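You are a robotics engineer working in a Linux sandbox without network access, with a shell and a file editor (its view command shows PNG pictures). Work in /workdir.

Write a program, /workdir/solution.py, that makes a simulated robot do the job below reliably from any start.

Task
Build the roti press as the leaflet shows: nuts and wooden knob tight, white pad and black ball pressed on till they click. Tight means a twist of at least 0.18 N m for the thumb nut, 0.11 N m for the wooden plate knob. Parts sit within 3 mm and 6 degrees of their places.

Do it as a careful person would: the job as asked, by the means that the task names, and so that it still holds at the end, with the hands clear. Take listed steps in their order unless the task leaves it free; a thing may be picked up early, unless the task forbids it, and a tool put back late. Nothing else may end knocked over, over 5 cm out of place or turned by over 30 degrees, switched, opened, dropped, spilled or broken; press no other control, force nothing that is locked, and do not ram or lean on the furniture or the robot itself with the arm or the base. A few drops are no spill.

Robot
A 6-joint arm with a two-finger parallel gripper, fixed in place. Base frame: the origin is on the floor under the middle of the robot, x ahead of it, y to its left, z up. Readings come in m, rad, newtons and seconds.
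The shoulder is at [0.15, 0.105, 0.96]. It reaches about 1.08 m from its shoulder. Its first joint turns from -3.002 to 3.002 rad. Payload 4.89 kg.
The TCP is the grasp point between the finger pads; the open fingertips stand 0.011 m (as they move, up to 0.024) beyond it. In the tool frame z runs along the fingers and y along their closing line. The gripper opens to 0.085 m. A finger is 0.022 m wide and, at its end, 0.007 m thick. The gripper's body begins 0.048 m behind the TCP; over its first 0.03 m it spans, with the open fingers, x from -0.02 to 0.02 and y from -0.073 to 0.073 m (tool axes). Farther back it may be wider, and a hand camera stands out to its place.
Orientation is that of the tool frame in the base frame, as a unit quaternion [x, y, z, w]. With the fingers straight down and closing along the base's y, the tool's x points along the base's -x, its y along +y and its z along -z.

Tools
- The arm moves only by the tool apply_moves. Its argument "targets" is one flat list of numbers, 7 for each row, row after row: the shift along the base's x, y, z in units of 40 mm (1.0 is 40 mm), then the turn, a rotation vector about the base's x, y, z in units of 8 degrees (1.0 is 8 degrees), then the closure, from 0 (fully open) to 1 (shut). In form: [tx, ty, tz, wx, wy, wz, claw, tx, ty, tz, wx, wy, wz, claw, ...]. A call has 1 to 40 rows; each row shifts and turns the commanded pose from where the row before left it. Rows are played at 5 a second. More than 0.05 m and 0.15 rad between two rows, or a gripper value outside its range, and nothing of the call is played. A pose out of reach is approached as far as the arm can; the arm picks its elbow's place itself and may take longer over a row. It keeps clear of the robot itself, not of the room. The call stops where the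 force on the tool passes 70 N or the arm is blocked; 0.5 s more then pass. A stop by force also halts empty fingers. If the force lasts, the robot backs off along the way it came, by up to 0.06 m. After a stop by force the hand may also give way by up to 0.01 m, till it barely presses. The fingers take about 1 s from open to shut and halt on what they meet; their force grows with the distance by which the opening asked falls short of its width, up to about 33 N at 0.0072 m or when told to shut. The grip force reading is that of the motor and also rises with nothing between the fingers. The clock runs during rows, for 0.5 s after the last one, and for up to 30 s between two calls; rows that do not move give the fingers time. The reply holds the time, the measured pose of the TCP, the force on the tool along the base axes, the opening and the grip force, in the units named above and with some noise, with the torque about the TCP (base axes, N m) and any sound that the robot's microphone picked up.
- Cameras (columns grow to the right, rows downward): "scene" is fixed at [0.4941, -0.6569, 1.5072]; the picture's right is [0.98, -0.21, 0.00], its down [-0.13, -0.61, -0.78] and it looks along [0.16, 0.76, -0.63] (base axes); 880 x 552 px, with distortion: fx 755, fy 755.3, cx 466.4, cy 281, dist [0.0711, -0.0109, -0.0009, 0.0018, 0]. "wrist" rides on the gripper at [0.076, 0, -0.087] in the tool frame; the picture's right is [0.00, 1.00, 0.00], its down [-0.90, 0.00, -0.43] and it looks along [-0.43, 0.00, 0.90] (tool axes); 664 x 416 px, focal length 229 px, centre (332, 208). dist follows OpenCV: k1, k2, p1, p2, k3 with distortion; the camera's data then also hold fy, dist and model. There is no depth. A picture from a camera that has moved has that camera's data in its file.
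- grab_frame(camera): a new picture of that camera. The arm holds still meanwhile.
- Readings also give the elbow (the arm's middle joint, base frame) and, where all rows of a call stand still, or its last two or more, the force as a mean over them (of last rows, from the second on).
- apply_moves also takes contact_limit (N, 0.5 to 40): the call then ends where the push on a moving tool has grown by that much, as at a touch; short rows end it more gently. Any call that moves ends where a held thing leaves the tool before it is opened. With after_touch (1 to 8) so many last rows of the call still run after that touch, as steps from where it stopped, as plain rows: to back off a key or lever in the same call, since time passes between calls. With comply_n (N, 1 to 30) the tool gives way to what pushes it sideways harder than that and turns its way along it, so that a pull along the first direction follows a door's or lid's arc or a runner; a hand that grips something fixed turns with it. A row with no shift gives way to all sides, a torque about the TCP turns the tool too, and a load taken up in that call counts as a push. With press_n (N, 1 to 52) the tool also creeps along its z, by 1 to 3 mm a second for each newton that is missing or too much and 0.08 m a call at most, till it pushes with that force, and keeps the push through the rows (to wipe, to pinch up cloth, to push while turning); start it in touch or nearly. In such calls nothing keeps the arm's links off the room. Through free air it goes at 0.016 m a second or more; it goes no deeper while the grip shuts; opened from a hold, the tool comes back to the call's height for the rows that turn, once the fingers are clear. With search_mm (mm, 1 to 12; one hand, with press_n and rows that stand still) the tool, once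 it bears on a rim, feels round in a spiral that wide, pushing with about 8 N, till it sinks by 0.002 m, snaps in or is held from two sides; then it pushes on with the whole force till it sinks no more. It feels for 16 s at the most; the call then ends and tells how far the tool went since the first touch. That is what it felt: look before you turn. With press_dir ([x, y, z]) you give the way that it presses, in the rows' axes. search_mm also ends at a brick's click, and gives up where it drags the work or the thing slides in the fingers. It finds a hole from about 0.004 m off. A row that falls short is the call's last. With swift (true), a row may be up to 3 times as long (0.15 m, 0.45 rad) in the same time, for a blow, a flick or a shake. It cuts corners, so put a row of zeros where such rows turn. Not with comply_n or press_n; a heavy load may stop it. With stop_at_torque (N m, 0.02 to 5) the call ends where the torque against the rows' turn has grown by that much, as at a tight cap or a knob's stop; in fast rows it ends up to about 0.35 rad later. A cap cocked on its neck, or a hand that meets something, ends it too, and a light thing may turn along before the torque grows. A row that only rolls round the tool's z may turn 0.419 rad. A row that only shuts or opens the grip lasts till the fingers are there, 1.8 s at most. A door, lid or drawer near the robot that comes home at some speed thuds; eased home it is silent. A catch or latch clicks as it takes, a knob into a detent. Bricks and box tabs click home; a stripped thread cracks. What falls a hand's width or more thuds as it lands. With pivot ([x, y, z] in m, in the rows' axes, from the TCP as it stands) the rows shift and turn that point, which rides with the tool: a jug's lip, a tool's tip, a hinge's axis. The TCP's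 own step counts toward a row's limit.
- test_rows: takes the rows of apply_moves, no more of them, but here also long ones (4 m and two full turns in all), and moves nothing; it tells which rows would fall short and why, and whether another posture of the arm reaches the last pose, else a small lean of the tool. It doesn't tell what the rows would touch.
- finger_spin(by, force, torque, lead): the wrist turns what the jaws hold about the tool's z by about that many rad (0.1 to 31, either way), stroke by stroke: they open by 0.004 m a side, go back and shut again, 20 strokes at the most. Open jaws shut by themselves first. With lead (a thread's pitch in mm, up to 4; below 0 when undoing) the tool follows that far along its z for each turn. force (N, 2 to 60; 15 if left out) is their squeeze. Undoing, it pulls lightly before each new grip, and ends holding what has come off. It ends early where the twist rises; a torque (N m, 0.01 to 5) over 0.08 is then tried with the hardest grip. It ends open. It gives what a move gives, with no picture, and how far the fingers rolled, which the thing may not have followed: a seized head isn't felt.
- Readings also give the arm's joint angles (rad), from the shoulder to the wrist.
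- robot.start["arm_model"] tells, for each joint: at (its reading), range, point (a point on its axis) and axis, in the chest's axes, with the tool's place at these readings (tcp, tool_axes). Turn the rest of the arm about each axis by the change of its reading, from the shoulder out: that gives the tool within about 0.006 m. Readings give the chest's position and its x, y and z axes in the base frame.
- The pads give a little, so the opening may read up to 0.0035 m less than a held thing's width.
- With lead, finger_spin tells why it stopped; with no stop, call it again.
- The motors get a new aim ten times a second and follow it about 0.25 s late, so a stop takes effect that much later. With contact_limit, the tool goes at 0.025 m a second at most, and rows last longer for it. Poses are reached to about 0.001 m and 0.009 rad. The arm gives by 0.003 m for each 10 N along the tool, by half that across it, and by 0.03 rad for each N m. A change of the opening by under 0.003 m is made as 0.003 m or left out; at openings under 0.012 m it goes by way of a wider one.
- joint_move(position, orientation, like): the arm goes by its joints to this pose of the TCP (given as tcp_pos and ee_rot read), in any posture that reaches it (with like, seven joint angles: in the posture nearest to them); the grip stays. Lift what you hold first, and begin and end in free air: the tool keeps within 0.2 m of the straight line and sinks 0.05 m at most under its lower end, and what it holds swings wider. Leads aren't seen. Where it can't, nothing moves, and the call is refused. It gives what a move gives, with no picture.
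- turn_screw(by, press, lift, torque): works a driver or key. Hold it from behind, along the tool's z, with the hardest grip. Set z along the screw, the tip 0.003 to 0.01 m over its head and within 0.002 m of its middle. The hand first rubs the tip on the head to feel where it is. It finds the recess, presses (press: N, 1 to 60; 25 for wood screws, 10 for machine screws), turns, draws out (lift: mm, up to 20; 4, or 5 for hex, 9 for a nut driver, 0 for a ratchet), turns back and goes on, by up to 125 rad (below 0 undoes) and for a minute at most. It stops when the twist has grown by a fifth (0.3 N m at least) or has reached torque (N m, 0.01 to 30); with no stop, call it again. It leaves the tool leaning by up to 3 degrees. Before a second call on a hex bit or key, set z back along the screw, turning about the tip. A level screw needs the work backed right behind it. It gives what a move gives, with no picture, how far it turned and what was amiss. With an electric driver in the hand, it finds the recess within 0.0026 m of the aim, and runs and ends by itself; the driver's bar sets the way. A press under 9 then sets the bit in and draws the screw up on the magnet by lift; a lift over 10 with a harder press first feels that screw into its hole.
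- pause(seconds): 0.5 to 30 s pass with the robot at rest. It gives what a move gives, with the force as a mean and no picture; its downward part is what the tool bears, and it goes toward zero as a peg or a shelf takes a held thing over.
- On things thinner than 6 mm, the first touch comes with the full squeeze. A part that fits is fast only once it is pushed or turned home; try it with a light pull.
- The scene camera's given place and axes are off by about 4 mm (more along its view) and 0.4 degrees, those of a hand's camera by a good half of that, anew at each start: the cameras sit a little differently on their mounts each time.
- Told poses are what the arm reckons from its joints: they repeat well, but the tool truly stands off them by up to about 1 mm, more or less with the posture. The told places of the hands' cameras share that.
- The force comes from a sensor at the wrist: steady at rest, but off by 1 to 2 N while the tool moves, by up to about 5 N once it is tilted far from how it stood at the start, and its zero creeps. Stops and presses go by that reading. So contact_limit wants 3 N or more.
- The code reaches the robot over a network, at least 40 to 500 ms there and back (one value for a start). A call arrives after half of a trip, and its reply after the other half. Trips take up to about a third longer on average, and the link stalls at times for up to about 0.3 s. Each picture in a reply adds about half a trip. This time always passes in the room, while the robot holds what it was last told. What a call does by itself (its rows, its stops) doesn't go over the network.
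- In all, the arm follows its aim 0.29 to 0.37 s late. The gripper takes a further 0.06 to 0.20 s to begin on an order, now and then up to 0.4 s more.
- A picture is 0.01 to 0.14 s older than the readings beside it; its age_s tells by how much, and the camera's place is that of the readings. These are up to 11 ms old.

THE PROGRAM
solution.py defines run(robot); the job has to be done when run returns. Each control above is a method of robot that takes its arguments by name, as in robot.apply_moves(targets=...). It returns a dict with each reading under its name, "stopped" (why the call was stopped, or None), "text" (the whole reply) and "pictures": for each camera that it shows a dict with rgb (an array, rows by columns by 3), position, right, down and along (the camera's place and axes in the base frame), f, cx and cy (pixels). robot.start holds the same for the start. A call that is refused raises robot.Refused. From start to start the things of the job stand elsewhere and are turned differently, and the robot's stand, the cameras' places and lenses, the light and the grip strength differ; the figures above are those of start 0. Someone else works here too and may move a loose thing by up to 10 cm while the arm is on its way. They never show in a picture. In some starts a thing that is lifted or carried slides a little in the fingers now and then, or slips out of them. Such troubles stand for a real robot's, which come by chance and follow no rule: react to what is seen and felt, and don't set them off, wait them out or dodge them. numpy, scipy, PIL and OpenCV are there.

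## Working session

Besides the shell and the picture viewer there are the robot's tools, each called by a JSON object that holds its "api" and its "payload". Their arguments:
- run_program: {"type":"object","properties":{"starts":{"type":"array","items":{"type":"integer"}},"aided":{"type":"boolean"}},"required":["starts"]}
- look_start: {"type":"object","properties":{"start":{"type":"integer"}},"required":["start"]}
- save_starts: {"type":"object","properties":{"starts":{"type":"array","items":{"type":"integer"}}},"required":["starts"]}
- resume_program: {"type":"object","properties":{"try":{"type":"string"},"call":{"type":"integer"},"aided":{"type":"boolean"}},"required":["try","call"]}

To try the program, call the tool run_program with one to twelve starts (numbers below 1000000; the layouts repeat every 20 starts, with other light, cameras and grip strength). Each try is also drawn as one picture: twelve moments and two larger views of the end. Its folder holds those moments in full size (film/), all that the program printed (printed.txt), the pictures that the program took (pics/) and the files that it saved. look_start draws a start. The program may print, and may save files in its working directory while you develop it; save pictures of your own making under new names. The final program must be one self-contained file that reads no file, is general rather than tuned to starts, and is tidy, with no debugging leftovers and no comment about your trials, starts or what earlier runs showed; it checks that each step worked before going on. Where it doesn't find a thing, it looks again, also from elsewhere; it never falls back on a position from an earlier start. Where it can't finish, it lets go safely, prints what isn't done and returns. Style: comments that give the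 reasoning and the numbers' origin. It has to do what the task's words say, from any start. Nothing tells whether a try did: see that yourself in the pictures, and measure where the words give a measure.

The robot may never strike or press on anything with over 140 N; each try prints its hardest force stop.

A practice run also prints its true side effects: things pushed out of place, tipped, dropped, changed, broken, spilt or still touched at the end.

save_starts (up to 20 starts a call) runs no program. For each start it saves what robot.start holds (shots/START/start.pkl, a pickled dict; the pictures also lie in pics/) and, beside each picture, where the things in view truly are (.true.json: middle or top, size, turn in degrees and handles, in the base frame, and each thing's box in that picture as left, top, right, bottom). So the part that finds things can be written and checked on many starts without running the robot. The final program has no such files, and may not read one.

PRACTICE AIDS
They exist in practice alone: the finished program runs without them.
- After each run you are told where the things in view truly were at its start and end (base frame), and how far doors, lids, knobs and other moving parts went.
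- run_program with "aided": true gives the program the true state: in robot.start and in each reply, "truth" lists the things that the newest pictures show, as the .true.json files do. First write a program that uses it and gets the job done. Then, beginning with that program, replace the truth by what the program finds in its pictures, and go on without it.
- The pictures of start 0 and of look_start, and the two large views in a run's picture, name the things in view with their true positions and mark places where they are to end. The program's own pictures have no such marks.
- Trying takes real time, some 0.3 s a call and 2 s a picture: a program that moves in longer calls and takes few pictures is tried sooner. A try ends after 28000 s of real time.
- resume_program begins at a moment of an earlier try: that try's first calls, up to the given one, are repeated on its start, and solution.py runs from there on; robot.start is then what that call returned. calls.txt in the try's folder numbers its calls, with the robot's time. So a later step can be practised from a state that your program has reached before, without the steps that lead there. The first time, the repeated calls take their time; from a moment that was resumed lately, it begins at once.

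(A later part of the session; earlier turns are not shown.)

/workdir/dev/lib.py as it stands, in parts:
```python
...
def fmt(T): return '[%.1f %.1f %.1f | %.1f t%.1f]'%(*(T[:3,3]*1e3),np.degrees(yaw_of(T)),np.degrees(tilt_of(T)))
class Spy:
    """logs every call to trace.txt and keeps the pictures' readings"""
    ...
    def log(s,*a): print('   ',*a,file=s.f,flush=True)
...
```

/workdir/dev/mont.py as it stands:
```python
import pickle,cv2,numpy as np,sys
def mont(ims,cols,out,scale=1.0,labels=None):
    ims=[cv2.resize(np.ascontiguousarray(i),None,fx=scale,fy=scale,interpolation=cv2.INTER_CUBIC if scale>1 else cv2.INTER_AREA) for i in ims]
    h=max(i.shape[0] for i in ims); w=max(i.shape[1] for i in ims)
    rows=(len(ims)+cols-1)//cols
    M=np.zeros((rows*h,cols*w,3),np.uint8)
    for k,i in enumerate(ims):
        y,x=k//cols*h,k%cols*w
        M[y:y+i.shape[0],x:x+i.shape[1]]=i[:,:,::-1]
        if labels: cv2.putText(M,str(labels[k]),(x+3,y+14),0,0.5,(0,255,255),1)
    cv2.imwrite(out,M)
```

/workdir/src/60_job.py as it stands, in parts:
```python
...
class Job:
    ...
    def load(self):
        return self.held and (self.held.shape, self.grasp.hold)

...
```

```bash
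cd /workdir && cat src/50_arm.py src/55_plan.py
```

```text
# ---------------------------------------------------------------- the arm

def pointing(at, facing, lean=0.0):
    """A tool pose with the fingers down, the camera looking along 'facing', the tips leant that way."""
    return pose(at, Rotation.from_euler("ZY", (facing, np.pi - lean)).as_rotvec())


def facing_of(tool):
    return np.arctan2(-tool[0, 1], tool[1, 1])


class Arm:
    """Moves, grips and pictures, all in the frame of the hand camera's told places."""

    SHOULDER = np.array([0.06, 0.0, 0.96])     # from the arm's model: on the first joint's axis
    UPPER, FORE = 0.425, 0.392                 # the two long links
    SIDE, WRIST, HAND = 0.1333, 0.0997, 0.242  # offset of the wrist beside the arm, its link, wrist to TCP
    THICK = 0.05                               # radius of forearm and wrist
    ROLL = 173 * DEG                           # the last joint ends at 175 degrees

    def __init__(self, robot):
        self.robot = robot
        self.claw = 0.0
        self.mount = np.eye(4)
        self.offset = np.zeros(3)
        self.note(robot.start)

    def note(self, reply):
        self.reply = reply
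        self.told = pose(reply["tcp_pos"], Rotation.from_quat(reply["ee_rot"]).as_rotvec())
        self.opening = reply["gripper_width"]
        return reply

    @property
    def tool(self):
        return shifted(self.told, self.offset)

    # ---- where it can go

    def outward(self, point):
        return np.arctan2(point[1] - self.SHOULDER[1], point[0] - self.SHOULDER[0])

    def posture(self, tool):
        """For a tool pose: the first joint, the last joint, and the wrist's bends from the hand back."""
        centre = tool[:3, 3] - self.HAND * tool[:3, 2]
        swing = self.outward(centre) - np.arcsin(min(1, self.SIDE / apart(centre, self.SHOULDER)))
        left = heading(swing + np.pi / 2)
        link = unit(np.cross(left, tool[:3, 2]))
        roll = np.arctan2(np.cross(link, tool[:3, 0]) @ tool[:3, 2], link @ tool[:3, 0])
        return swing, roll, [centre, centre + self.WRIST * link, centre + self.WRIST * link - self.SIDE * left]

    def stretch(self, tool):
        """By how much a pose is too far away; the last 4 mm are left out, as the elbow locks there."""
        return np.linalg.norm(self.posture(tool)[2][-1] - self.SHOULDER) - (self.UPPER + self.FORE - 4 * MM)

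    def reaches(self, tool):
        return abs(self.posture(tool)[1]) < self.ROLL and -0.66 < self.stretch(tool) < 0

    def within_reach(self, tool):
        """The pose, drawn towards the robot as far as need be."""
        for _ in range(5):
            if self.stretch(tool) > 0:
                tool = shifted(tool, -(self.stretch(tool) + MM) * heading(self.outward(tool[:3, 3])))
        return tool

    def spine(self, tool):
        """Points along the middle of wrist and forearm."""
        centre, bend, wrist = self.posture(tool)[2]
        span = np.linalg.norm(wrist - self.SHOULDER)
        along = unit(wrist - self.SHOULDER)
        foot = (self.UPPER ** 2 - self.FORE ** 2 + span ** 2) / (2 * span)
        elbow = self.SHOULDER + foot * along + np.sqrt(max(self.UPPER ** 2 - foot ** 2, 0)) * unit(UP - along[2] * along)
        chain = [centre + 0.08 * tool[:3, 2], centre, bend, wrist, elbow]
        return np.vstack([np.linspace(a, b, count) for a, b, count in zip(chain, chain[1:], (3, 4, 5, 12))])

    def path(self, here, there, step):
        """Poses, one for each row, that turn the way round that the last joint allows."""
        (swing0, roll0, _), (swing1, roll1, _) = self.posture(here), self.posture(there)
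        spin = (swing1 - roll1) - (swing0 - roll0)
        rest = turn_between(turned(here, spin * UP), there)
        shift = (there - here)[:3, 3]
        count = int(max(np.linalg.norm(shift) / step, (abs(spin) + np.linalg.norm(rest)) / 0.145)) + 1
        return [shifted(turned(turned(here, share * spin * UP), share * rest), share * shift)
                for share in np.arange(1, count + 1) / count]

    # ---- what it does

    def row(self, shift=(0, 0, 0), turn=(0, 0, 0)):
        return np.r_[np.array(shift) / 0.04, np.array(turn) / (8 * DEG), self.claw]

    def still(self, count):
        return [self.row()] * count

    def play(self, rows, **options):
        """Plays rows, 40 to a call; returns why they were stopped, or None."""
        for first in range(0, len(rows), 40):
            targets = [float(v) for row in rows[first:first + 40] for v in row]
            if self.note(self.robot.apply_moves(targets=targets, **options))["stopped"]:
                return self.reply["stopped"]
        return None

    def move(self, *stations, step=0.04, rest=3, **options):
        """The arm follows 0.35 s late: a still row keeps each corner, three let it come to rest."""
        rows, here = [], self.tool
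        for there in stations:
            rows += self.still(1 if rows else 0)
            for T in self.path(here, there, step):
                rows.append(self.row((T - here)[:3, 3], turn_between(here, T)))
                here = T
        return self.play(rows + self.still(rest), **options)

    def settle(self, target, tries=3):
        """The joints stick within about 0.7 mm of their aim, so the aim is nudged by what is missing."""
        tips = (0, 0, 0.03)
        for _ in range(tries):
            if apart(apply(target, tips), apply(self.tool, tips)) > 0.5 * MM:
                self.move(target, rest=1)

    def aim_fingers(self, opening):
        self.claw = float(np.clip(1 - opening / 0.085, 0, 1))

    def grip(self, opening, rest=0):
        self.aim_fingers(opening)
        self.play(self.still(1 + rest))

    def roll(self, angle):
        """Rows that turn the hand about its own axis; such rows may be 0.419 rad long."""
        count = int(abs(angle) / 0.41) + 1
        return [self.row(turn=self.told[:3, 2] * angle / count)] * count

    def look(self):
        view = View(self.robot.grab_frame(camera="wrist")["pictures"]["wrist"], self.mount, self.opening)
        self.offset = (view.tool - self.told)[:3, 3]
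        return view


# ---------------------------------------------------------------- choosing grasps, spots and ways

class Seat:
    """Where a part belongs (mm), on the base or on the part of kind 'on', and how far it slides to get there."""

    def __init__(self, kind, at, slide, on=None, torque=None, clicks=False):
        self.kind, self.at, self.slide, self.on = kind, np.array(at) * MM, slide * MM, on
        self.torque, self.clicks = torque, clicks


def leaflet_steps():
    """The leaflet's steps 2 to 11.  The torques are 1.4 times what counts as tight."""
    def pair(kind, x, z, slide, **more):
        return [Seat(kind, (x, y, z), slide, **more) for y in (BLOCK_Y, -BLOCK_Y)]

    def bearing(end, block, height, axle):
        top = BOARD_TOP + height
        return (pair(block, end * AXLE_X, BOARD_TOP, height + CAP_H + STICKS_OUT) + [axle]
                + pair(CAP, end * AXLE_X, top, CAP_H + STICKS_OUT)
                + pair(NUT, end * (AXLE_X + HOLE_X), top + CAP_H, STICKS_OUT, torque=0.25))

    return (bearing(-1, LOW, LOW_H, Seat(PLATE, (0, 0, DISC_TOP - 0.5), 8))
            + [Seat(KNOB, (0, KNOB_Y, PLATE_H), STICKS_OUT, on=PLATE, torque=0.16),
               Seat(PAD, (0, 0, PLATE_H), STICKS_OUT, on=PLATE, clicks=True)]
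            + bearing(1, TALL, TALL_H, Seat(LEVER, (0, 0, DISC_TOP + PLATE_H + PAD_H), 8))
            + [Seat(BALL, (BALL_X, 0, LEVER_H), STICKS_OUT, on=LEVER, clicks=True)])


class Grasp:
    """'hold' is the part's pose in the tool's axes; 'above' takes the fingertips clear of its top."""

    def __init__(self, hold, width, opening, above, cost):
        self.hold, self.width, self.opening, self.above, self.cost = hold, width, opening, above, cost

    def tool(self, T):
        return T @ inverse(self.hold)


class Planner:
    TIGHT, ROOMY = 1.5 * MM, 6 * MM   # gaps beside the fingers: the least (things are known to 1 mm), and ample

    def __init__(self, arm, bench):
        self.arm, self.bench = arm, bench
        self.failed = []   # tool poses at which the fingers met something unforeseen

    def room(self, tool, opening, things, held=None):
        """The least gap round hand, forearm and a held (shape, hold); the table is known well and counts 4 mm lower."""
        bodies = [(hand_shape(round(opening / MM)), tool)] + ([(held[0], tool @ held[1])] if held else [])
        spine = self.arm.spine(tool)
        gaps = [spine[:, 2].min() - Arm.THICK - self.bench.level]
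        for shape, T in bodies:
            gaps += [apply(T, shape.points)[:, 2].min() - self.bench.level + 4 * MM, self.bench.gap(shape, T, things)]
        for thing in things:
            if gaps[0] < 0.14 or thing in self.bench.leaflets:   # all else is lower than that
                gaps.append(thing.shape.distance(apply(inverse(thing.T), spine)).min() - Arm.THICK)
        return min(gaps)

    def shaft(self, tool, above, opening, things):
        """The least room on the way straight down to a pose; -1 if the arm does not reach."""
        if not (self.arm.reaches(tool) and self.arm.reaches(raised(tool, above))):
            return -1.0
        gap = 1.0
        for height in np.linspace(0, above, 3):
            if gap > 0:
                gap = min(gap, self.room(raised(tool, height), opening, things))
        return gap

    def others(self, part):
        return [thing for thing in self.bench.things() if thing is not part]

    # ---- grasps

    def grasps(self, kind, T, leans):
        """All grasps of an upright part, cheapest first: the hand should lean little and keep off its stop."""
        found = []
        top = apply(T, kind.shape.points)[:, 2].max()
        for rank, (at, axis, width, beyond) in enumerate(kind.grips):
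            across = np.arctan2(T[1, axis], T[0, axis]) - np.pi / 2
            for facing in across + np.arange(0, 2 * np.pi - 0.01, np.pi if kind.period else 15 * DEG):
                for lean in np.array(leans) * DEG:
                    tool = pointing(apply(T, at), facing, lean) @ pose((0, 0, beyond - finger_reach(width)))
                    # A leaning finger's lower corner has to stay 2.5 mm off the floor.
                    tips = apply(tool, (0, 0, finger_reach(width)))[2]
                    lack = max(0, T[2, 3] + 2.5 * MM - tips + 0.010 * abs(np.sin(lean)))
                    sideways = min(lack / abs(np.sin(lean)), 6 * MM) if lack else 0
                    tool = raised(shifted(tool, sideways * np.sign(tool[2, 0]) * tool[:3, 0]),
                                  lack - sideways * abs(np.sin(lean)))
                    cost = rank + abs(lean) / (10 * DEG) + (self.arm.posture(tool)[1] / np.pi) ** 2
                    above = top - tips + 0.012 + 0.010 * abs(np.sin(lean))
                    if not any(apart(tool[:3, 3], old[:3, 3]) < 4 * MM and np.linalg.norm(turn_between(tool, old)) < 0.4
                               for old in self.failed):
                        found += [Grasp(inverse(tool) @ T, width, width + spare * MM, above, cost + more)
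                                  for spare, more in ((12, 0), (6, 2))]
        return sorted(found, key=lambda grasp: grasp.cost)

    def best(self, options, room_of):
        """The option for which cost and want of room add up least; each mm short of ample counts 1."""
        best, least = None, np.inf
        for option in options:
            if option.cost < least:
                room = room_of(option)
                if room > self.TIGHT and option.cost + max(0, self.ROOMY - room) / MM < least:
                    best, least = option, option.cost + max(0, self.ROOMY - room) / MM
        return best

    def seat_pose(self, seat):
        carrier = next((part for part in self.bench.fitted if part.kind is seat.on), self.bench.base)
        return carrier, flat(apply(carrier.T, seat.at), yaw_of(carrier.T))

    def seating(self, seat, grasp):
        """How to turn the held part at its seat: (room, turn about the vertical)."""
        T, things = self.seat_pose(seat)[1], self.bench.things()
        found = []
        for turn in np.arange(0, 2 * np.pi - 0.01, seat.kind.period or 30 * DEG):
            tool = grasp.tool(turned(T, turn * UP))
            room = self.shaft(tool, seat.slide + 0.02, grasp.width + 8 * MM, things)
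            roll = abs(self.arm.posture(tool)[1])
            found.append((min(room, self.ROOMY) - roll * MM / 2, room, turn))
        return max(found)[1:]

    def direct(self, part, T, seat):
        """An upright grasp of the part at pose T with which it can be seated as well."""
        def room_of(grasp):
            room = self.shaft(grasp.tool(T), grasp.above, grasp.opening, self.others(part))
            return min(room, self.seating(seat, grasp)[0]) if room > self.TIGHT and part.kind.period else room

        return self.best(self.grasps(part.kind, T, [0]), room_of)

    def any_grasp(self, part, things=None):
        things = self.others(part) if things is None else things
        grasps = self.grasps(part.kind, part.T, [0] + [s * lean for lean in range(6, 61, 6) for s in (1, -1)])
        return self.best(grasps, lambda grasp: self.shaft(grasp.tool(part.T), grasp.above, grasp.opening, things))

    def in_the_way(self, part):
        """The loose parts but for which the part could be grasped."""
        grasp = self.any_grasp(part, [t for t in self.others(part) if t not in self.bench.loose])
        return [other for other in self.bench.loose if grasp and other is not part
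                and self.shaft(grasp.tool(part.T), grasp.above, grasp.opening, [other]) <= self.TIGHT]

    def free_spot(self, part, grasp, seat=None, away_from=None):
        """A pose near by at which the part can be set down, and from which it can go to its seat."""
        bench, things = self.bench, self.others(part)
        radius = np.linalg.norm(part.shape.size[:2]) / 2
        spots = (bench.base.T[:3, 3] + grid(0.6, 0.025)).reshape(-1, 3)
        spots = spots[np.abs(apart(spots, Arm.SHOULDER) - 0.59) < 0.25]
        if away_from is not None:
            spots = spots[apart(spots, away_from) > 0.2]
        for thing in things:
            spots = spots[thing.shape.distance(apply(inverse(thing.T), spots + 6 * MM * UP))
                          > part.shape.size[:2].min() / 2 + 0.015]
        here = part.T[:3, 3]
        for spot in spots[np.argsort(apart(spots, here) + 0.3 * apart(spots, bench.base.T[:3, 3]))][:250]:
            if bench.inside(spot) < radius + 0.03:
                continue
            for turn in np.array([0, 45, -45, 90, -90, 135, -135, 180]) * DEG:
                yaw = yaw_of(part.T) + self.arm.outward(spot) - self.arm.outward(here) + turn
                T = flat((*spot[:2], bench.floor(spot)), yaw)
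                if (bench.gap(part.shape, T, things) > 0.015
                        and self.shaft(grasp.tool(T), grasp.above, grasp.width + 0.012, things) > self.ROOMY
                        and (seat is None or self.direct(part, T, seat))):
                    return T
        return None

    # ---- ways

    def viewpoint(self, point, facing, height, opening, held):
        """A tool pose with the camera over a point, or as near over it as the arm gets."""
        outward = self.arm.outward(point)
        for rise in (0, 0.04, 0.1, 0.2):
            for way, lean in [(facing, 0), (facing + 0.3, 0), (facing - 0.3, 0)] + [(outward, a) for a in (0, 0.25, 0.5)]:
                tool = pointing(point + (height + rise) * UP, way, lean) @ pose(-CAMERA_ON_TOOL[:3, 3])
                tool = self.arm.within_reach(tool)
                x, y, depth = apply(inverse(tool @ CAMERA_ON_TOOL), point)
                # The fingers hide the picture's lower half.
                if (abs(x) < 0.6 * depth and -0.7 * depth < y < -0.03 * depth and self.arm.reaches(tool)
                        and self.room(tool, opening, self.bench.things(), held) > 0.012):
                    return tool
        return None

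    def route(self, goal, opening, held):
        """Stations to a goal: straight for a short hop, else up, across and down, round or over the leaflet."""
        arm, here, things = self.arm, self.arm.tool, self.bench.things()

        def lifted(tool, clear):
            tips = apply(tool, (0, 0, finger_reach(opening)))[2]
            lowest = min(tips, apply(tool @ held[1], held[0].points)[:, 2].min()) if held else tips
            return arm.within_reach(raised(tool, max(0, self.bench.level + clear - lowest)))

        def nearer(tool):
            far = apart(tool[:3, 3], Arm.SHOULDER)
            return shifted(tool, -np.clip(far - 0.4, 0, 0.15) * heading(arm.outward(tool[:3, 3])))

        # Loose parts are up to 0.053 m high, the press 0.123 m, the leaflet 0.257 m.  Things may have
        # been moved since they were seen, so a long way keeps above the press wherever it leads.
        short = apart(here[:3, 3], goal[:3, 3]) < 0.1
        options = [[goal], [lifted(here, 0.065), lifted(goal, 0.065), goal]] if short else []
        for clear in (0.135, 0.29):
            up, over = lifted(here, clear), lifted(goal, clear)
            options += [[up, over, goal], [up, nearer(up), nearer(over), over, goal]]
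        ends = [min(0.01, self.room(tool, opening, things, held) - 2 * MM) for tool in (here, goal)]
        best, most = None, -8 * MM
        for stations in options:
            needs = [min(ends)] if len(stations) == 1 else [ends[0]] + [0.01] * (len(stations) - 2) + [ends[1]]
            spare = min(self.room(tool, opening, things, held) - need
                        for a, b, need in zip([here] + stations, stations, needs) for tool in arm.path(a, b, 0.02))
            if spare > most:
                best, most = stations, spare
            if spare >= 0:
                break
        return best and [b for a, b in zip([here] + best, best) if not np.allclose(a, b, atol=1e-4) or b is goal]
```

```bash
cd /workdir && cat src/60_job.py; cat dev/lib.py; cat solution.py; cat dev/t_survey.py dev/show.py dev/tr.sh
```

```text
# ---------------------------------------------------------------- the job

def trace(*words):
    pass


class Trouble(Exception):
    """A step did not go as it should; 'at' is where to look before it is tried again."""

    def __init__(self, what, at=None):
        super().__init__(what)
        self.at = at


class Job:
    def __init__(self, robot):
        self.robot = robot
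        self.arm, self.bench = Arm(robot), Bench()
        self.plan = Planner(self.arm, self.bench)
        self.held = self.grasp = None
        self.steps, self.done = leaflet_steps(), 0
        self.fan = []   # tool poses that together see the whole table

    # ---- getting about

    def load(self):
        return self.held and (self.held.shape, self.grasp.hold)

    def check(self, stopped=None):
        """Raises if the held part is gone or a move was cut short."""
        if self.held and self.arm.opening < self.grasp.width - 5 * MM:
            name, self.held = self.held.kind.name, None
            raise Trouble(f"the {name} slipped out of the fingers", self.arm.tool[:3, 3])
        if stopped:
            raise Trouble(f"a move was stopped: {stopped}", self.arm.tool[:3, 3])

    def go(self, goal):
        opening = max(self.arm.opening, 0.085 * (1 - self.arm.claw))
        stations = goal is not None and self.plan.route(goal, opening, self.load())
        if not stations:
            raise Trouble("there is no clear way")
        self.check(self.arm.move(*stations))

    def look(self):
        return self.bench.mask_leaflet(self.arm.look())

    def look_down(self, point, facing, height):
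        opening = max(self.arm.opening, 0.085 * (1 - self.arm.claw))
        self.go(self.plan.viewpoint(point, facing, height, opening, self.load()))
        return self.look()

    # ---- finding things

    def ring(self, azimuth, radius, lean=0.0):
        """At this height the fingertips pass 0.06 m over the leaflet of a 0.74 m table."""
        return pointing(Arm.SHOULDER + radius * heading(azimuth) + 0.11 * UP, azimuth, lean)

    def views_from(self, tools):
        views = []
        for tool in tools:
            self.check(self.arm.move(tool))
            views.append(self.look())
        return views

    def survey(self):
        """Finds base, table, leaflet, parts and trays, and on the way the hand camera's true mount."""
        arm, bench = self.arm, self.bench
        arm.move(raised(arm.tool, max(0, 1.07 - arm.tool[2, 3])), rest=0)
        # The fixed camera looks at the work, so its aim tells which way to turn first.
        scene = View(self.robot.start["pictures"]["scene"])
        aim = scene.on_level([scene.centre], 0.74)[0]
        self.fan = [self.ring(arm.outward(aim) + turn * DEG, 0.46) for turn in (-25, 0, 25, 50)]
        views = self.views_from(self.fan)
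        T = bench.find_base(views, aim, [0.74], 0.36)
        if T is None:
            more = [self.ring(arm.outward(aim) + turn * DEG, 0.46) for turn in (75, 37, 12, -12, -50)]
            self.fan, views = self.fan + more, views + self.views_from(more)
            T = bench.find_base(views, aim, [0.70, 0.72, 0.74, 0.76, 0.78], 0.6)
        if T is None:
            raise Trouble("the base was not found")
        bench.calibrate(views, T)
        trace('leaflet', bench.find_leaflet(views))
        # Turning the hand shows the mount's sideways error, leaning it the error along the fingers.
        centre, outward = bench.base.T[:3, 3] + 0.045 * UP, arm.outward(bench.base.T[:3, 3])
        close = []
        for turn, lean, ahead in ((-100, 0, 0), (0, 25, -0.11), (0, -25, 0.05), (90, 0, 0)):
            eye = centre + 0.23 * UP + ahead * heading(outward)
            tool = pointing(eye, outward + turn * DEG, lean * DEG) @ pose(-CAMERA_ON_TOOL[:3, 3])
            while self.plan.room(tool, 0.085, bench.things()) < 0.025:
                tool = raised(tool, 0.02)
            self.go(arm.within_reach(tool))
            close.append(self.look())
        arm.mount, support = bench.calibrate(close + views, bench.base.T)
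        trace('base', bench.base.T, support, 'mount', arm.mount[:3, 3] * 1e3)
        trace('leaflet', bench.find_leaflet(views))
        bench.find_table([bench.mask_leaflet(view) for view in views])
        outer = [self.ring(outward + turn * DEG, 0.73, 15 * DEG) for turn in (36, 18, 0, -15, -30, -45)]
        outer = [tool for tool in outer if bench.inside(tool[:3, 3]) > -0.08]
        self.go(outer[0])
        self.fan, views = self.fan + outer, views + [self.look()] + self.views_from(outer[1:])
        bench.find_table(views)
        self.take_stock(views, centre, 0.8)
        bench.find_trays(views)
        trace('trays', *[t.T for t in bench.trays])

    def missing(self):
        have = [part.kind for part in self.bench.loose + self.bench.fitted + [self.held] if part]
        return {kind: kind.count - have.count(kind) for kind in KINDS if have.count(kind) < kind.count}

    def take_stock(self, views, around, half):
        """Forgets the loose parts that are not where they were, and looks for all that are missing."""
        bench = self.bench
        for part in list(bench.loose):
            seeing = best_views(views, part.middle)
            if len(seeing) > 1 and np.abs(part.middle - around)[:2].max() < half - 0.04:
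                part.T, score = bench.judge(seeing, part.kind, part.T)
                if score < 0.55:
                    bench.loose.remove(part)
        bench.find_parts(views, self.missing(), around, half)
        trace('stock', *[f'{p.kind.name}:{p.score:.2f}' for p in bench.loose if p.score < 0.8], 'missing', [k.name for k in self.missing()])

    def look_again(self, at):
        """Looks from three sides round a point; if parts are missing then, over the whole table."""
        if not self.held:
            self.arm.aim_fingers(0.085)
        if at is not None:
            at, outward = np.r_[at[:2], self.bench.level], self.arm.outward(at)
            views = [self.look_down(at + 0.07 * heading(outward + turn * DEG), outward, 0.28) for turn in (-90, 180, 90)]
            self.find_base_again(views)
            self.take_stock(views, at, 0.22)
        if at is None or self.missing():
            self.go(self.fan[0])
            views = [self.look()] + self.views_from(self.fan[1:])
            self.find_base_again(views)
            self.take_stock(views, self.bench.base.T[:3, 3], 0.8)
            self.bench.find_trays(views)

    def fit_base(self, views, T, spreads, reaches=(4, 3, 2, 1.5, 1.5)):
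        hiding = [(part.shape, T @ inverse(self.bench.base.T) @ part.T) for part in self.bench.fitted]
        hiding += [(self.held.shape, views[0].tool @ self.grasp.hold)] if self.held and len(views) == 1 else []
        return refine(views, BASE_SHAPE, T, spreads, hiding, reaches)

    def find_base_again(self, views):
        """The base is loose too, and may have been pushed."""
        bench = self.bench
        views = best_views(views, bench.base.middle)
        if len(views) > 1:
            T, support = self.fit_base(views, bench.base.T, (3, 3, 0, 0, 0, 2))
            if support < 0.5:
                poses = [turned(bench.base.T, turn * DEG * UP) for turn in range(-45, 46, 3)]
                found = self.fit_base(views, scan(views, BASE_SHAPE, poses, 0.13, 5 * MM, 2)[1], (5, 5, 0, 0, 0, 3))
                T, support = max(found, (T, support), key=lambda f: f[1])
            trace('base again', T, support)
            if support > 0.4:
                bench.move_base(T)

    # ---- taking and setting down

    def pick(self, part, choose):
        """Takes a part with the grasp that choose() gives for it."""
        arm, bench, kind = self.arm, self.bench, part.kind
        grasp = choose()
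        arm.aim_fingers(max(grasp.opening, 0.045))
        # The whole part has to be in the picture, or a long one's place along itself stays unknown.
        facing, length = facing_of(grasp.tool(part.T)), part.shape.size.max()
        overhead = self.look_down(part.middle - 0.1 * length * heading(facing), facing, max(0.17, 1.2 * length))
        poses = [turned(part.T, turn * DEG * UP) for turn in ((0, -4, 4) if kind.period else (0,))]
        T = scan([overhead], kind.shape, poses, 0.008, 2 * MM)[1]
        T, score = bench.judge([overhead], kind, T, (3, 3, 0, 0, 0, 4))
        trace('overhead', kind.name, T, score, (T - part.T)[:3, 3] * 1e3)
        if score < 0.5:
            bench.loose.remove(part)
            raise Trouble(f"the {kind.name} is no longer where it was", part.middle)
        moved, part.T = apart(T[:3, 3], part.T[:3, 3]) > 2 * MM, T
        grasp = choose() if moved else grasp
        if grasp is None:
            raise Trouble(f"the {kind.name} has been moved", part.middle)
        arm.aim_fingers(grasp.opening)
        self.go(raised(grasp.tool(T), grasp.above))
        # Two views that far apart give the height as well.
        part.T, score = bench.judge([overhead, self.look()], kind, T, (2, 2, 3, 0, 0, 3), (5, 3, 2, 1.5, 1.5))
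        trace('both', part.T, score, 'over floor', (part.T[2, 3] - bench.floor(part.middle)) * 1e3)
        tool = grasp.tool(part.T)
        arm.move(raised(tool, grasp.above - 6 * MM), tool, rest=0, contact_limit=6)
        if (arm.tool - tool)[2, 3] > 3 * MM:
            self.plan.failed.append(tool)
            arm.move(raised(tool, grasp.above), rest=0)
            raise Trouble(f"the fingers met something beside the {kind.name}", part.middle)
        arm.grip(0, rest=2)
        if abs(arm.opening - grasp.width) > 4 * MM:
            arm.grip(grasp.opening)
            arm.move(raised(tool, grasp.above), rest=0)
            raise Trouble(f"the fingers did not shut on the {kind.name}", part.middle)
        view = self.look()
        along = 2 if length < 0.1 else 0.3
        T, support = refine([view], kind.shape, part.T, (along, 2, 0, 0, 0, 3 * (kind.period > 0)))
        grasp.hold = inverse(view.tool) @ T
        trace('gripped', (T - part.T)[:3, 3] * 1e3, support, 'hold', grasp.hold[:3, 3] * 1e3)
        bench.loose.remove(part)
        self.held, self.grasp = part, grasp
        self.check(arm.move(raised(arm.tool, min(grasp.above, 0.025)), step=0.015, rest=0))

    def let_go(self, spare=8 * MM):
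        """Opens and rises clear of the part, which keeps the pose that it has in the hand."""
        part, self.held = self.held, None
        part.T = self.arm.tool @ self.grasp.hold
        self.arm.grip(self.grasp.width + spare)
        self.arm.move(self.arm.within_reach(raised(self.arm.tool, self.grasp.above + 0.01)), step=0.02)
        return part

    def set_down(self, seat=None, away_from=None):
        """Sets the held part on a free spot."""
        part, grasp = self.held, self.grasp
        part.T = self.arm.tool @ grasp.hold
        T = self.plan.free_spot(part, grasp, seat, away_from)
        T = self.plan.free_spot(part, grasp) if T is None else T
        if T is None:
            raise Trouble("there is no free spot")
        trace('set down', part.kind.name, T)
        tool = grasp.tool(T)
        self.go(raised(tool, 0.02))
        self.arm.move(raised(tool, -0.01), rest=0, contact_limit=5)
        self.check()
        trace('touch', (self.arm.tool - tool)[:3, 3] * 1e3)
        if (self.arm.tool - tool)[2, 3] > 0.012:
            self.arm.move(raised(tool, 0.04), rest=0)
            raise Trouble("something lies on the spot", T[:3, 3])
        self.let_go(0.012)
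        part.T = flat((*part.T[:2, 3], T[2, 3]), yaw_of(part.T))
        self.bench.loose.append(part)

    def shift(self, part, seat=None, away_from=None, depth=0):
        """Moves a part to a better spot, or, if it is hemmed in, first the one that is in the way."""
        if self.plan.any_grasp(part):
            self.pick(part, lambda: self.plan.any_grasp(part))
            return self.set_down(seat, away_from)
        blockers = self.plan.in_the_way(part)
        if not blockers or depth > 2:
            self.plan.failed.clear()
            raise Trouble(f"the {part.kind.name} cannot be grasped", part.middle)
        self.shift(blockers[0], next(s for s in self.steps[::-1] if s.kind is blockers[0].kind), part.middle, depth + 1)

    def fetch(self, seat):
        """Takes a part for the seat; one that the upright hand cannot get at is first brought nearer."""
        for _ in range(5):
            parts = sorted((part for part in self.bench.loose if part.kind is seat.kind),
                           key=lambda part: apart(part.middle, Arm.SHOULDER))
            if not parts:
                raise Trouble(f"no {seat.kind.name} is in sight")
            for part in parts:
                if self.plan.direct(part, part.T, seat):
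                    return self.pick(part, lambda: self.plan.direct(part, part.T, seat))
            self.shift(next((part for part in parts if self.plan.any_grasp(part)), parts[0]), seat)
        raise Trouble(f"no {seat.kind.name} can be grasped upright")

    # ---- fitting

    def aim(self, seat):
        """Looks straight down on the seat; returns the pose that the held part has to get."""
        bench, grasp, kind = self.bench, self.grasp, seat.kind
        room, turn = self.plan.seating(seat, grasp)
        carrier, T = self.plan.seat_pose(seat)
        hover = raised(grasp.tool(turned(T, turn * UP)), seat.slide + 0.025)
        height = (hover @ CAMERA_ON_TOOL)[2, 3] - T[2, 3]
        point = T[:3, 3] + (0.05 * heading(facing_of(hover)) * -1 if kind in (PLATE, LEVER) else 0)
        view = self.look_down(point, facing_of(hover), max(height, 0.17))
        # The part in the hand.
        before = view.tool @ grasp.hold
        along = 1 if kind.shape.size.max() < 0.1 else 0.3
        now, support = refine([view], kind.shape, before, (along, 1, 0, 0, 0, kind.period > 0), reaches=(6, 4, 3, 2, 1.5, 1.5))
        free, support2 = refine([view], kind.shape, before, (along, 1, 3, 3, 3, kind.period > 0), reaches=(6, 4, 3, 2, 1.5, 1.5))
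        trace('in hand', ((inverse(view.tool) @ now) - grasp.hold)[:3, 3] * 1e3, support, 'free', ((inverse(view.tool) @ free) - grasp.hold)[:3, 3] * 1e3,
              np.degrees(view.tool[:3, :3].T @ turn_between(before, free)), support2)
        if apart(now[:3, 3], before[:3, 3]) > 1.2 * MM or support < 0.45:
            self.set_down(seat)
            raise Trouble(f"the {kind.name} has slid in the fingers", bench.loose[-1].middle)
        grasp.hold = inverse(view.tool) @ now
        # The base, then the part that carries the seat, then what is nearest to the seat.
        B, support = self.fit_base([view], bench.base.T, (2, 2, 0, 0, 0, 0.7), (6, 4, 3, 2, 1.5))
        trace('base', B, support)
        if support < 0.35:
            raise Trouble("the base is no longer where it was", bench.base.middle)
        bench.move_base(B)
        hiding = [(kind.shape, now)] + [(part.shape, part.T) for part in bench.fitted if part is not carrier]
        if seat.on:
            carrier.T, support = refine([view], carrier.shape, carrier.T, (0.7, 2, 0, 0, 0, 0.7), hiding)
            trace('carrier', inverse(B) @ carrier.T, support)
        T = self.plan.seat_pose(seat)[1]
        if kind not in (PLATE, LEVER):
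            view.clear &= view.outline(NEAR_SEAT, T)
            local, support = refine([view], carrier.shape, carrier.T, (0.7, 0.7, 0, 0, 0, 0), hiding, (2, 1.5, 1.5))
            trace('local', (local - carrier.T)[:3, 3] * 1e3, support)
            T = shifted(T, (local - carrier.T)[:3, 3])
        return turned(T, turn * UP)

    def height_over(self, T):
        return (self.arm.tool @ self.grasp.hold)[2, 3] - T[2, 3]

    def lower_onto(self, seat, T):
        """Lowers the held part onto its studs, feeling round for them if it lands on top."""
        arm, tool = self.arm, self.grasp.tool(T)
        # A thread takes hold 6 mm over the seat and a snap 2 mm over it; a miss stops at the stud's top.
        home = 7.5 * MM if seat.torque else 4.5 * MM if seat.clicks else 2.5 * MM
        self.go(raised(tool, seat.slide + 4 * MM))
        arm.settle(raised(tool, seat.slide + 4 * MM))
        arm.move(raised(tool, -3 * MM), rest=0, contact_limit=4 if seat.kind.period == 0 else 6)
        trace('touch', (arm.tool @ self.grasp.hold - T)[:3, 3] * 1e3)
        for _ in range(2):
            self.check()
            if self.height_over(T) > home and seat.kind not in (PLATE, LEVER):
                arm.play(arm.still(5), press_n=10, search_mm=3)
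                trace('search', (arm.tool @ self.grasp.hold - T)[:3, 3] * 1e3)
        self.check()
        if self.height_over(T) > home:
            arm.move(raised(arm.tool, seat.slide + 0.01 - self.height_over(T)), step=0.01, rest=0)
            raise Trouble(f"the {seat.kind.name} did not go on")

    def screw(self, seat, T):
        """Runs the part down its thread in long strokes of the wrist, then tightens it."""
        arm, width = self.arm, self.grasp.width
        centre = (arm.tool @ self.grasp.hold)[:3, 3]
        if apart(centre, T[:3, 3]) < 1.2 * MM:
            centre[:2] = T[:2, 3]
        # The hand lets go and centres itself on the stud, or it would drag the press round as it turns.
        arm.grip(width + 8 * MM)
        tool = pointing(centre + np.linalg.norm(self.grasp.hold[2, 3]) * UP, facing_of(arm.tool))
        arm.move(tool, rest=1)
        arm.settle(tool)
        # Each thread is six turns long at 1 mm a turn; the last half turn is left to finger_spin.
        left = 5.5 * 2 * np.pi
        while left > 0.1:
            start = arm.reply["joint angles"][-1]
            stroke = min(left, 2 * (Arm.ROLL - 0.05))
            arm.play(arm.roll(-(Arm.ROLL - 0.05) - start) + [arm.row(-UP * MM * stroke / (2 * np.pi))])
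            start = arm.reply["joint angles"][-1]
            arm.grip(width - 3 * MM)
            stopped = arm.play(arm.roll(stroke), stop_at_torque=0.12)
            left -= arm.reply["joint angles"][-1] - start
            arm.grip(width + 8 * MM)
            if stopped:
                break
        arm.play(arm.roll(-0.8 - arm.reply["joint angles"][-1]))
        for _ in range(4):
            reply = arm.note(self.robot.finger_spin(by=12.0, torque=seat.torque, lead=1.0))
            if reply["stopped"] or "twist" in reply["text"]:
                break
        trace('screwed', left, (arm.tool @ self.grasp.hold - T)[:3, 3] * 1e3)
        if "torque asked" not in reply["text"]:
            raise Trouble(f"the {seat.kind.name} did not get tight")

    def press(self, seat, T):
        """Pushes the part home till it clicks."""
        for force in (20, 32, 45):
            self.arm.play(self.arm.still(8), press_n=force)
            trace('pressed', force, (self.arm.tool @ self.grasp.hold - T)[:3, 3] * 1e3)
            if "click" in self.arm.reply["text"]:
                break

    def fit(self, seat):
        bench = self.bench
        if not self.held:
            self.fetch(seat)
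        T = self.aim(seat)
        self.lower_onto(seat, T)
        if seat.torque:
            part, self.held = self.held, None
            self.screw(seat, T)
            self.held = part
        if seat.clicks:
            self.press(seat, T)
        part = self.let_go()
        long = seat.kind in (PLATE, LEVER)
        view = self.look_down(T[:3, 3], facing_of(self.arm.tool), 0.3) if long else self.look()
        part.T, score = bench.judge([view], part.kind, T, (3, 3, 0, 0, 0, 2), (6, 4, 3, 2, 1.5))
        trace('placed', (inverse(T) @ part.T)[:3, 3] * 1e3, np.degrees(yaw_of(inverse(T) @ part.T)), score)
        bench.fitted.append(part)

    def build(self):
        self.survey()
        troubles = 0
        while self.done < len(self.steps):
            trace('=== step', self.done, self.steps[self.done].kind.name)
            try:
                self.fit(self.steps[self.done])
                self.done, troubles = self.done + 1, 0
            except Trouble as trouble:
                print(f"step {self.done}: {trouble}")
                trace('TROUBLE', trouble)
                troubles += 1
                if troubles > 3:
                    raise
                if trouble.at is not None or not self.held:
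                    self.look_again(trouble.at)


def run(robot):
    job = Job(robot)
    try:
        job.build()
    except Trouble as trouble:
        print("not finished:", trouble)
    job.look_down(job.bench.base.middle, job.arm.outward(job.bench.base.middle), 0.25)
import sys,os,glob,pickle,time,json
for f in sorted(glob.glob('/workdir/src/*.py')): exec(compile(open(f).read(),f,'exec'))
sys.path.insert(0,'/workdir/dev')
from mont import mont
np.set_printoptions(precision=2,suppress=True,linewidth=200)
def overlay(v,items,pad=12,scale=3,size=None,masked=False,box=None):
    P=np.vstack([v.edges(S,T,masked=masked)[1] for S,T in items]+[np.zeros((0,2))])
    if box is None:
        lo=np.clip(P.min(0)-pad,0,np.array(v.rgb.shape[1::-1])-20).astype(int); hi=np.maximum(np.minimum(P.max(0)+pad,v.rgb.shape[1::-1]).astype(int),lo+20)
    else: lo,hi=np.array(box[:2]),np.array(box[2:])
    im=v.rgb[lo[1]:hi[1],lo[0]:hi[0]]; im=(255*(im/255)**0.7).astype(np.uint8)
    if size: scale=min(size[0]/im.shape[1],size[1]/im.shape[0])
    im=cv2.resize(im,None,fx=scale,fy=scale,interpolation=cv2.INTER_CUBIC)
    for p in P.clip(-5e3,5e3): cv2.circle(im,tuple(np.rint(((p-lo+.5)*scale-.5)*4).astype(int)),3,(0,255,0),-1,cv2.LINE_AA,2)
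    return im
def fmt(T): return '[%.1f %.1f %.1f | %.1f t%.1f]'%(*(T[:3,3]*1e3),np.degrees(yaw_of(T)),np.degrees(tilt_of(T)))
class Spy:
    """logs every call to trace.txt and keeps the pictures' readings"""
    def __init__(s,robot):
        s.r=robot; s.start=robot.start; s.Refused=robot.Refused; s.f=open('trace.txt','w'); s.n=0; s.last=robot.start; s.truth=robot.start.get('truth'); s.meta={}
    def __getattr__(s,name):
        def call(**kw):
            t=time.time(); r=getattr(s.r,name)(**kw); s.n+=1
            if r.get('truth'): s.truth=r['truth']
            k={a:(round(b,3) if isinstance(b,float) else b) for a,b in kw.items() if a!='targets'}
            if 'targets' in kw:
                a=np.array(kw['targets']).reshape(-1,7); k['d']='%d:%s/%s/c%.2f'%(len(a),a[:,:3].sum(0)*40,a[:,3:6].sum(0)*8,a[-1,6])
            if 'tcp_pos' in r:
                s.last=r
                ex=[l for l in r['text'].split('\n') if not l.startswith(('t:','tcp_pos','ee_rot','contact_force','wrist_torque','gripper_','joint angles','elbow','chest','joints allow','mean force'))]
                print('#%d'%s.n,name[:6],k,'t%.0f'%r['t'],np.array(r['tcp_pos'])*1e3,'F',np.array(r.get('mean force',r['contact_force'])),'M',np.array(r['wrist_torque']),'w%.1f/%.0f'%(r['gripper_width']*1e3,r['gripper_force']),*ex,file=s.f,flush=True)
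            else:
                print('#%d'%s.n,name,k,file=s.f,flush=True)
                s.meta[s.n]=dict(opening=s.last['gripper_width'],tcp=s.last['tcp_pos'],q=s.last['ee_rot'],truth=r.get('truth'))
                json.dump(s.meta,open('meta.json','w'))
            return r
        return call
    def log(s,*a): print('   ',*a,file=s.f,flush=True)
def views_of(run,mount=None):
    """{spy number: View} for the wrist pictures of a run"""
    meta=json.load(open(run+'/meta.json')); out={}
    files=sorted(f for f in glob.glob(run+'/pics/*_*.png') if not os.path.basename(f).startswith('000'))
    files.sort(key=lambda f:int(os.path.basename(f).split('_')[0]))
    class D(dict):
        def __getitem__(s,n):
            f=dict.__getitem__(s,n); c=json.load(open(f[:-4]+'.json')); c['rgb']=cv2.imread(f)[:,:,::-1].copy()
            return View(c,mount,meta[str(n)]['opening']) if 'wrist' in f else View(c)
    return D(zip(sorted(map(int,meta)),files[-len(meta):]))
exec(open('/workdir/dev/lib.py').read())
def run(robot):
    t0=time.time()
    r=Spy(robot); a=Arm(r)
    a.move(pointing(a.tool[:3,3]*[1,1,0]+[0,0,1.09],facing_of(a.tool)),rest=0)
    def ring(az,rad,lean): return pointing(Arm.FIRST_AXIS*[1,1,0]+rad*heading(az*DEG)+[0,0,1.07],az*DEG,lean*DEG)
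    for az,rad,lean in ((0,.46,0),(28,.46,0),(56,.46,0),(84,.46,0),(75,.70,12),(50,.72,12),(25,.74,15),(0,.74,15)):
        a.move(ring(az,rad,lean)); a.look()
    r.grab_frame(camera='scene')
    print(time.strftime('%X',time.gmtime(t0)),time.strftime('%X',time.gmtime()),a.reply['t'])
exec(open('/workdir/dev/lib.py').read())
NAMES={'upper press plate':(PLATE,21.5),'press lever':(LEVER,8.5),'low bearing block':(LOW,0),'tall bearing block':(TALL,0),'bearing cap':(CAP,0),'thumb nut':(NUT,0),'pressure pad':(PAD,0)}
def truth(s):
    tr=json.load(open(f'shots/{s}/pics/000_scene.true.json'))['things']
    return [(NAMES[t['name']][0],flat([*t['centre'][:2],t['foot_top_z'][0]],t['yaw']*DEG)@pose((NAMES[t['name']][1]*MM,0,0))) for t in tr if t['name'] in NAMES]
def plan_pic(b,vs,half=0.62,step=0.0025):
    P=b.base.T[:3,3]+grid(half,step)+[0,0,0.012]; R=np.array([v.rating(P) for v in vs]); im=np.zeros(P.shape,np.uint8)
    for k,v in enumerate(vs):
        m=(R.argmax(0)==k)&(R[k]>0); im[m]=v.pick(v.rgb,v.project(P[m]))
    px=lambda p:np.rint((p[...,:2]-P[0,0,:2])/step).astype(np.int32)
    cv2.polylines(im,[px(b.area)],True,(255,255,0))
    for t in b.things():
        for c in t.shape.corners: cv2.polylines(im,[cv2.convexHull(px(apply(t.T,c)))],True,(0,255,0))
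    return im[::-1]
if __name__=='__main__':
  ims=[]
  for s in map(int,sys.argv[1:]):
    V=views_of(f'runs/008_start{s}'); vs=[V[k] for k in V]; vs=[v for v in vs if v.opening]
    b=Bench(); t=[time.time()]
    T=b.find_base(vs[:4],np.array([0.55,0.2,0]),[0.74]); t.append(time.time())
    M,q=b.calibrate(vs,T); t.append(time.time()); b.find_table(vs[:4]); t.append(time.time()); ql=b.find_leaflet(vs); [b.mask_leaflet(v) for v in vs]; b.find_table(vs); t.append(time.time())
    f=b.find_parts(vs,{k:k.count for k in KINDS},b.base.T[:3,3],0.7); t.append(time.time()); b.find_trays(vs); t.append(time.time())
    print(s,fmt(b.base.T),'%.2f leaflet %.2f'%(q,ql),len(b.loose),len(b.trays),np.diff(t))
    tr=truth(s); out=[]
    for p in b.loose:
        d=[(T[:3,3]-p.T[:3,3])*1e3 for k,T in tr if k is p.kind]
        out.append('%s %.2f %s'%(p.kind.name.split()[-1 if 'block' not in p.kind.name else 0],p.score,'%.0f/%.0f'%tuple((lambda e:(np.hypot(*e[:2]),e[2]))(min(d,key=np.linalg.norm))) if d else ''))
    print('  ',', '.join(o for o,p in zip(out,b.loose) if p.score<0.83 or p.kind in (PLATE,LEVER)))
    rest=[(round(float(sc),2),k.name) for T,sc,k in f if not any(p.T is T for p in b.loose) and all(apart(T[:3,3],p.T[:3,3])>0.004 or p.kind is not k for p in b.loose)]
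    print('   rejected',sorted(rest)[::-1][:5])
    ims.append(plan_pic(b,vs))
  mont(ims,3,'v/m.png')
import sys,cv2,numpy as np
sys.path.insert(0,'/workdir/dev')
from mont import mont
run=sys.argv[1]; ns=sys.argv[2].split(','); box=[int(a) for a in sys.argv[3].split(',')] if len(sys.argv)>3 else [0,0,664,416]
sc=float(sys.argv[4]) if len(sys.argv)>4 else 1; cols=int(sys.argv[5]) if len(sys.argv)>5 else 3
ims=[]
for n in ns:
    im=cv2.imread(f'{run}/pics/{int(n):03d}_wrist.png')[box[1]:box[3],box[0]:box[2],::-1]
    ims.append((255*(im/255)**0.65).astype(np.uint8))
mont(ims,cols,'/workdir/v/m.png',sc,ns)
#!/bin/bash
# compact trace of the last run (or $1)
R=${1:-$(ls -d /workdir/runs/* | tail -1)}
grep -v grab_frame $R/trace.txt | sed -e "s/'//g" -e 's/  */ /g' -e 's/apply_ //' | cut -c1-${W:-400}
```

```bash
cd /workdir && cat > dev/devsol.py <<'EOF'
exec(open('/workdir/dev/lib.py').read())
import traceback
_run = run
def run(robot):
    global trace
    r = Spy(robot)
    def trace(*words):
        out = []
        for w in words:
            if isinstance(w, np.ndarray) and w.shape == (4, 4): out.append(fmt(w))
            elif isinstance(w, (float, np.floating)): out.append('%.2f' % w)
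            else: out.append(w)
        r.log(*out)
    t0 = time.time(); c0 = time.process_time()
    try:
        _run(r)
    except Exception:
        r.log(traceback.format_exc()); print(traceback.format_exc()[-600:])
    print('real %.0f cpu %.0f sim %.0f calls %d' % (time.time() - t0, time.process_time() - c0, r.last['t'], r.n))
EOF
cp dev/devsol.py solution.py
cat > dev/t_plan.py <<'EOF'
exec(open('/workdir/dev/t_survey.py').read().split("if __name__")[0])
import pickle
class R:
    def __init__(s,start): s.start=start
def world(s):
    st=pickle.load(open(f'/workdir/shots/{s}/start.pkl','rb'))
    tr=json.load(open(f'/workdir/shots/{s}/pics/000_scene.true.json'))['things']
    return st,tr
if __name__=='__main__':
    st,tr=world(0)
    for t in tr: print(t['name'],np.round(t['centre'],3),t.get('yaw'),t.get('size'))
EOF
python3 dev/t_plan.py; ls runs; ls runs/008_start0
```

```text
roti press base [0.6  0.22 0.79] 161.0 [0.31, 0.17, 0.104]
upper press plate [0.31 0.46 0.76] -136.0 [0.193, 0.15, 0.027]
press lever [0.42 0.42 0.76] 44.0 [0.253, 0.12, 0.026]
low bearing block [0.82 0.1  0.75] -48.0 [0.052, 0.02, 0.021]
bearing cap [0.73 0.02 0.75] -42.0 [0.052, 0.02, 0.013]
low bearing block [ 0.92 -0.01  0.75] -171.0 [0.052, 0.02, 0.021]
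bearing cap [ 0.79 -0.04  0.75] -44.0 [0.052, 0.02, 0.013]
tall bearing block [1.   0.2  0.76] -90.0 [0.052, 0.02, 0.049]
bearing cap [0.77 0.08 0.75] -29.0 [0.052, 0.02, 0.013]
tall bearing block [0.94 0.04 0.77] 136.0 [0.052, 0.02, 0.049]
bearing cap [0.83 0.01 0.75] -48.0 [0.052, 0.02, 0.013]
thumb nut [ 0.84 -0.09  0.75] 135.0 [0.026, 0.026, 0.015]
thumb nut [ 0.89 -0.05  0.75] 135.0 [0.026, 0.026, 0.015]
thumb nut [1.09 0.1  0.75] -165.0 [0.026, 0.026, 0.015]
thumb nut [0.98 0.01 0.75] 49.0 [0.026, 0.026, 0.015]
pressure pad [ 0.69 -0.03  0.75] 135.0 [0.024, 0.024, 0.021]
002_start4
003_start4
004_start4
005_start4
006_start4
007_start4
008_start0
008_start1
008_start2
008_start3
008_start5
008_start6
calls.txt
film
film.png
meta.json
pics
printed.txt
solution.py
trace.txt
```

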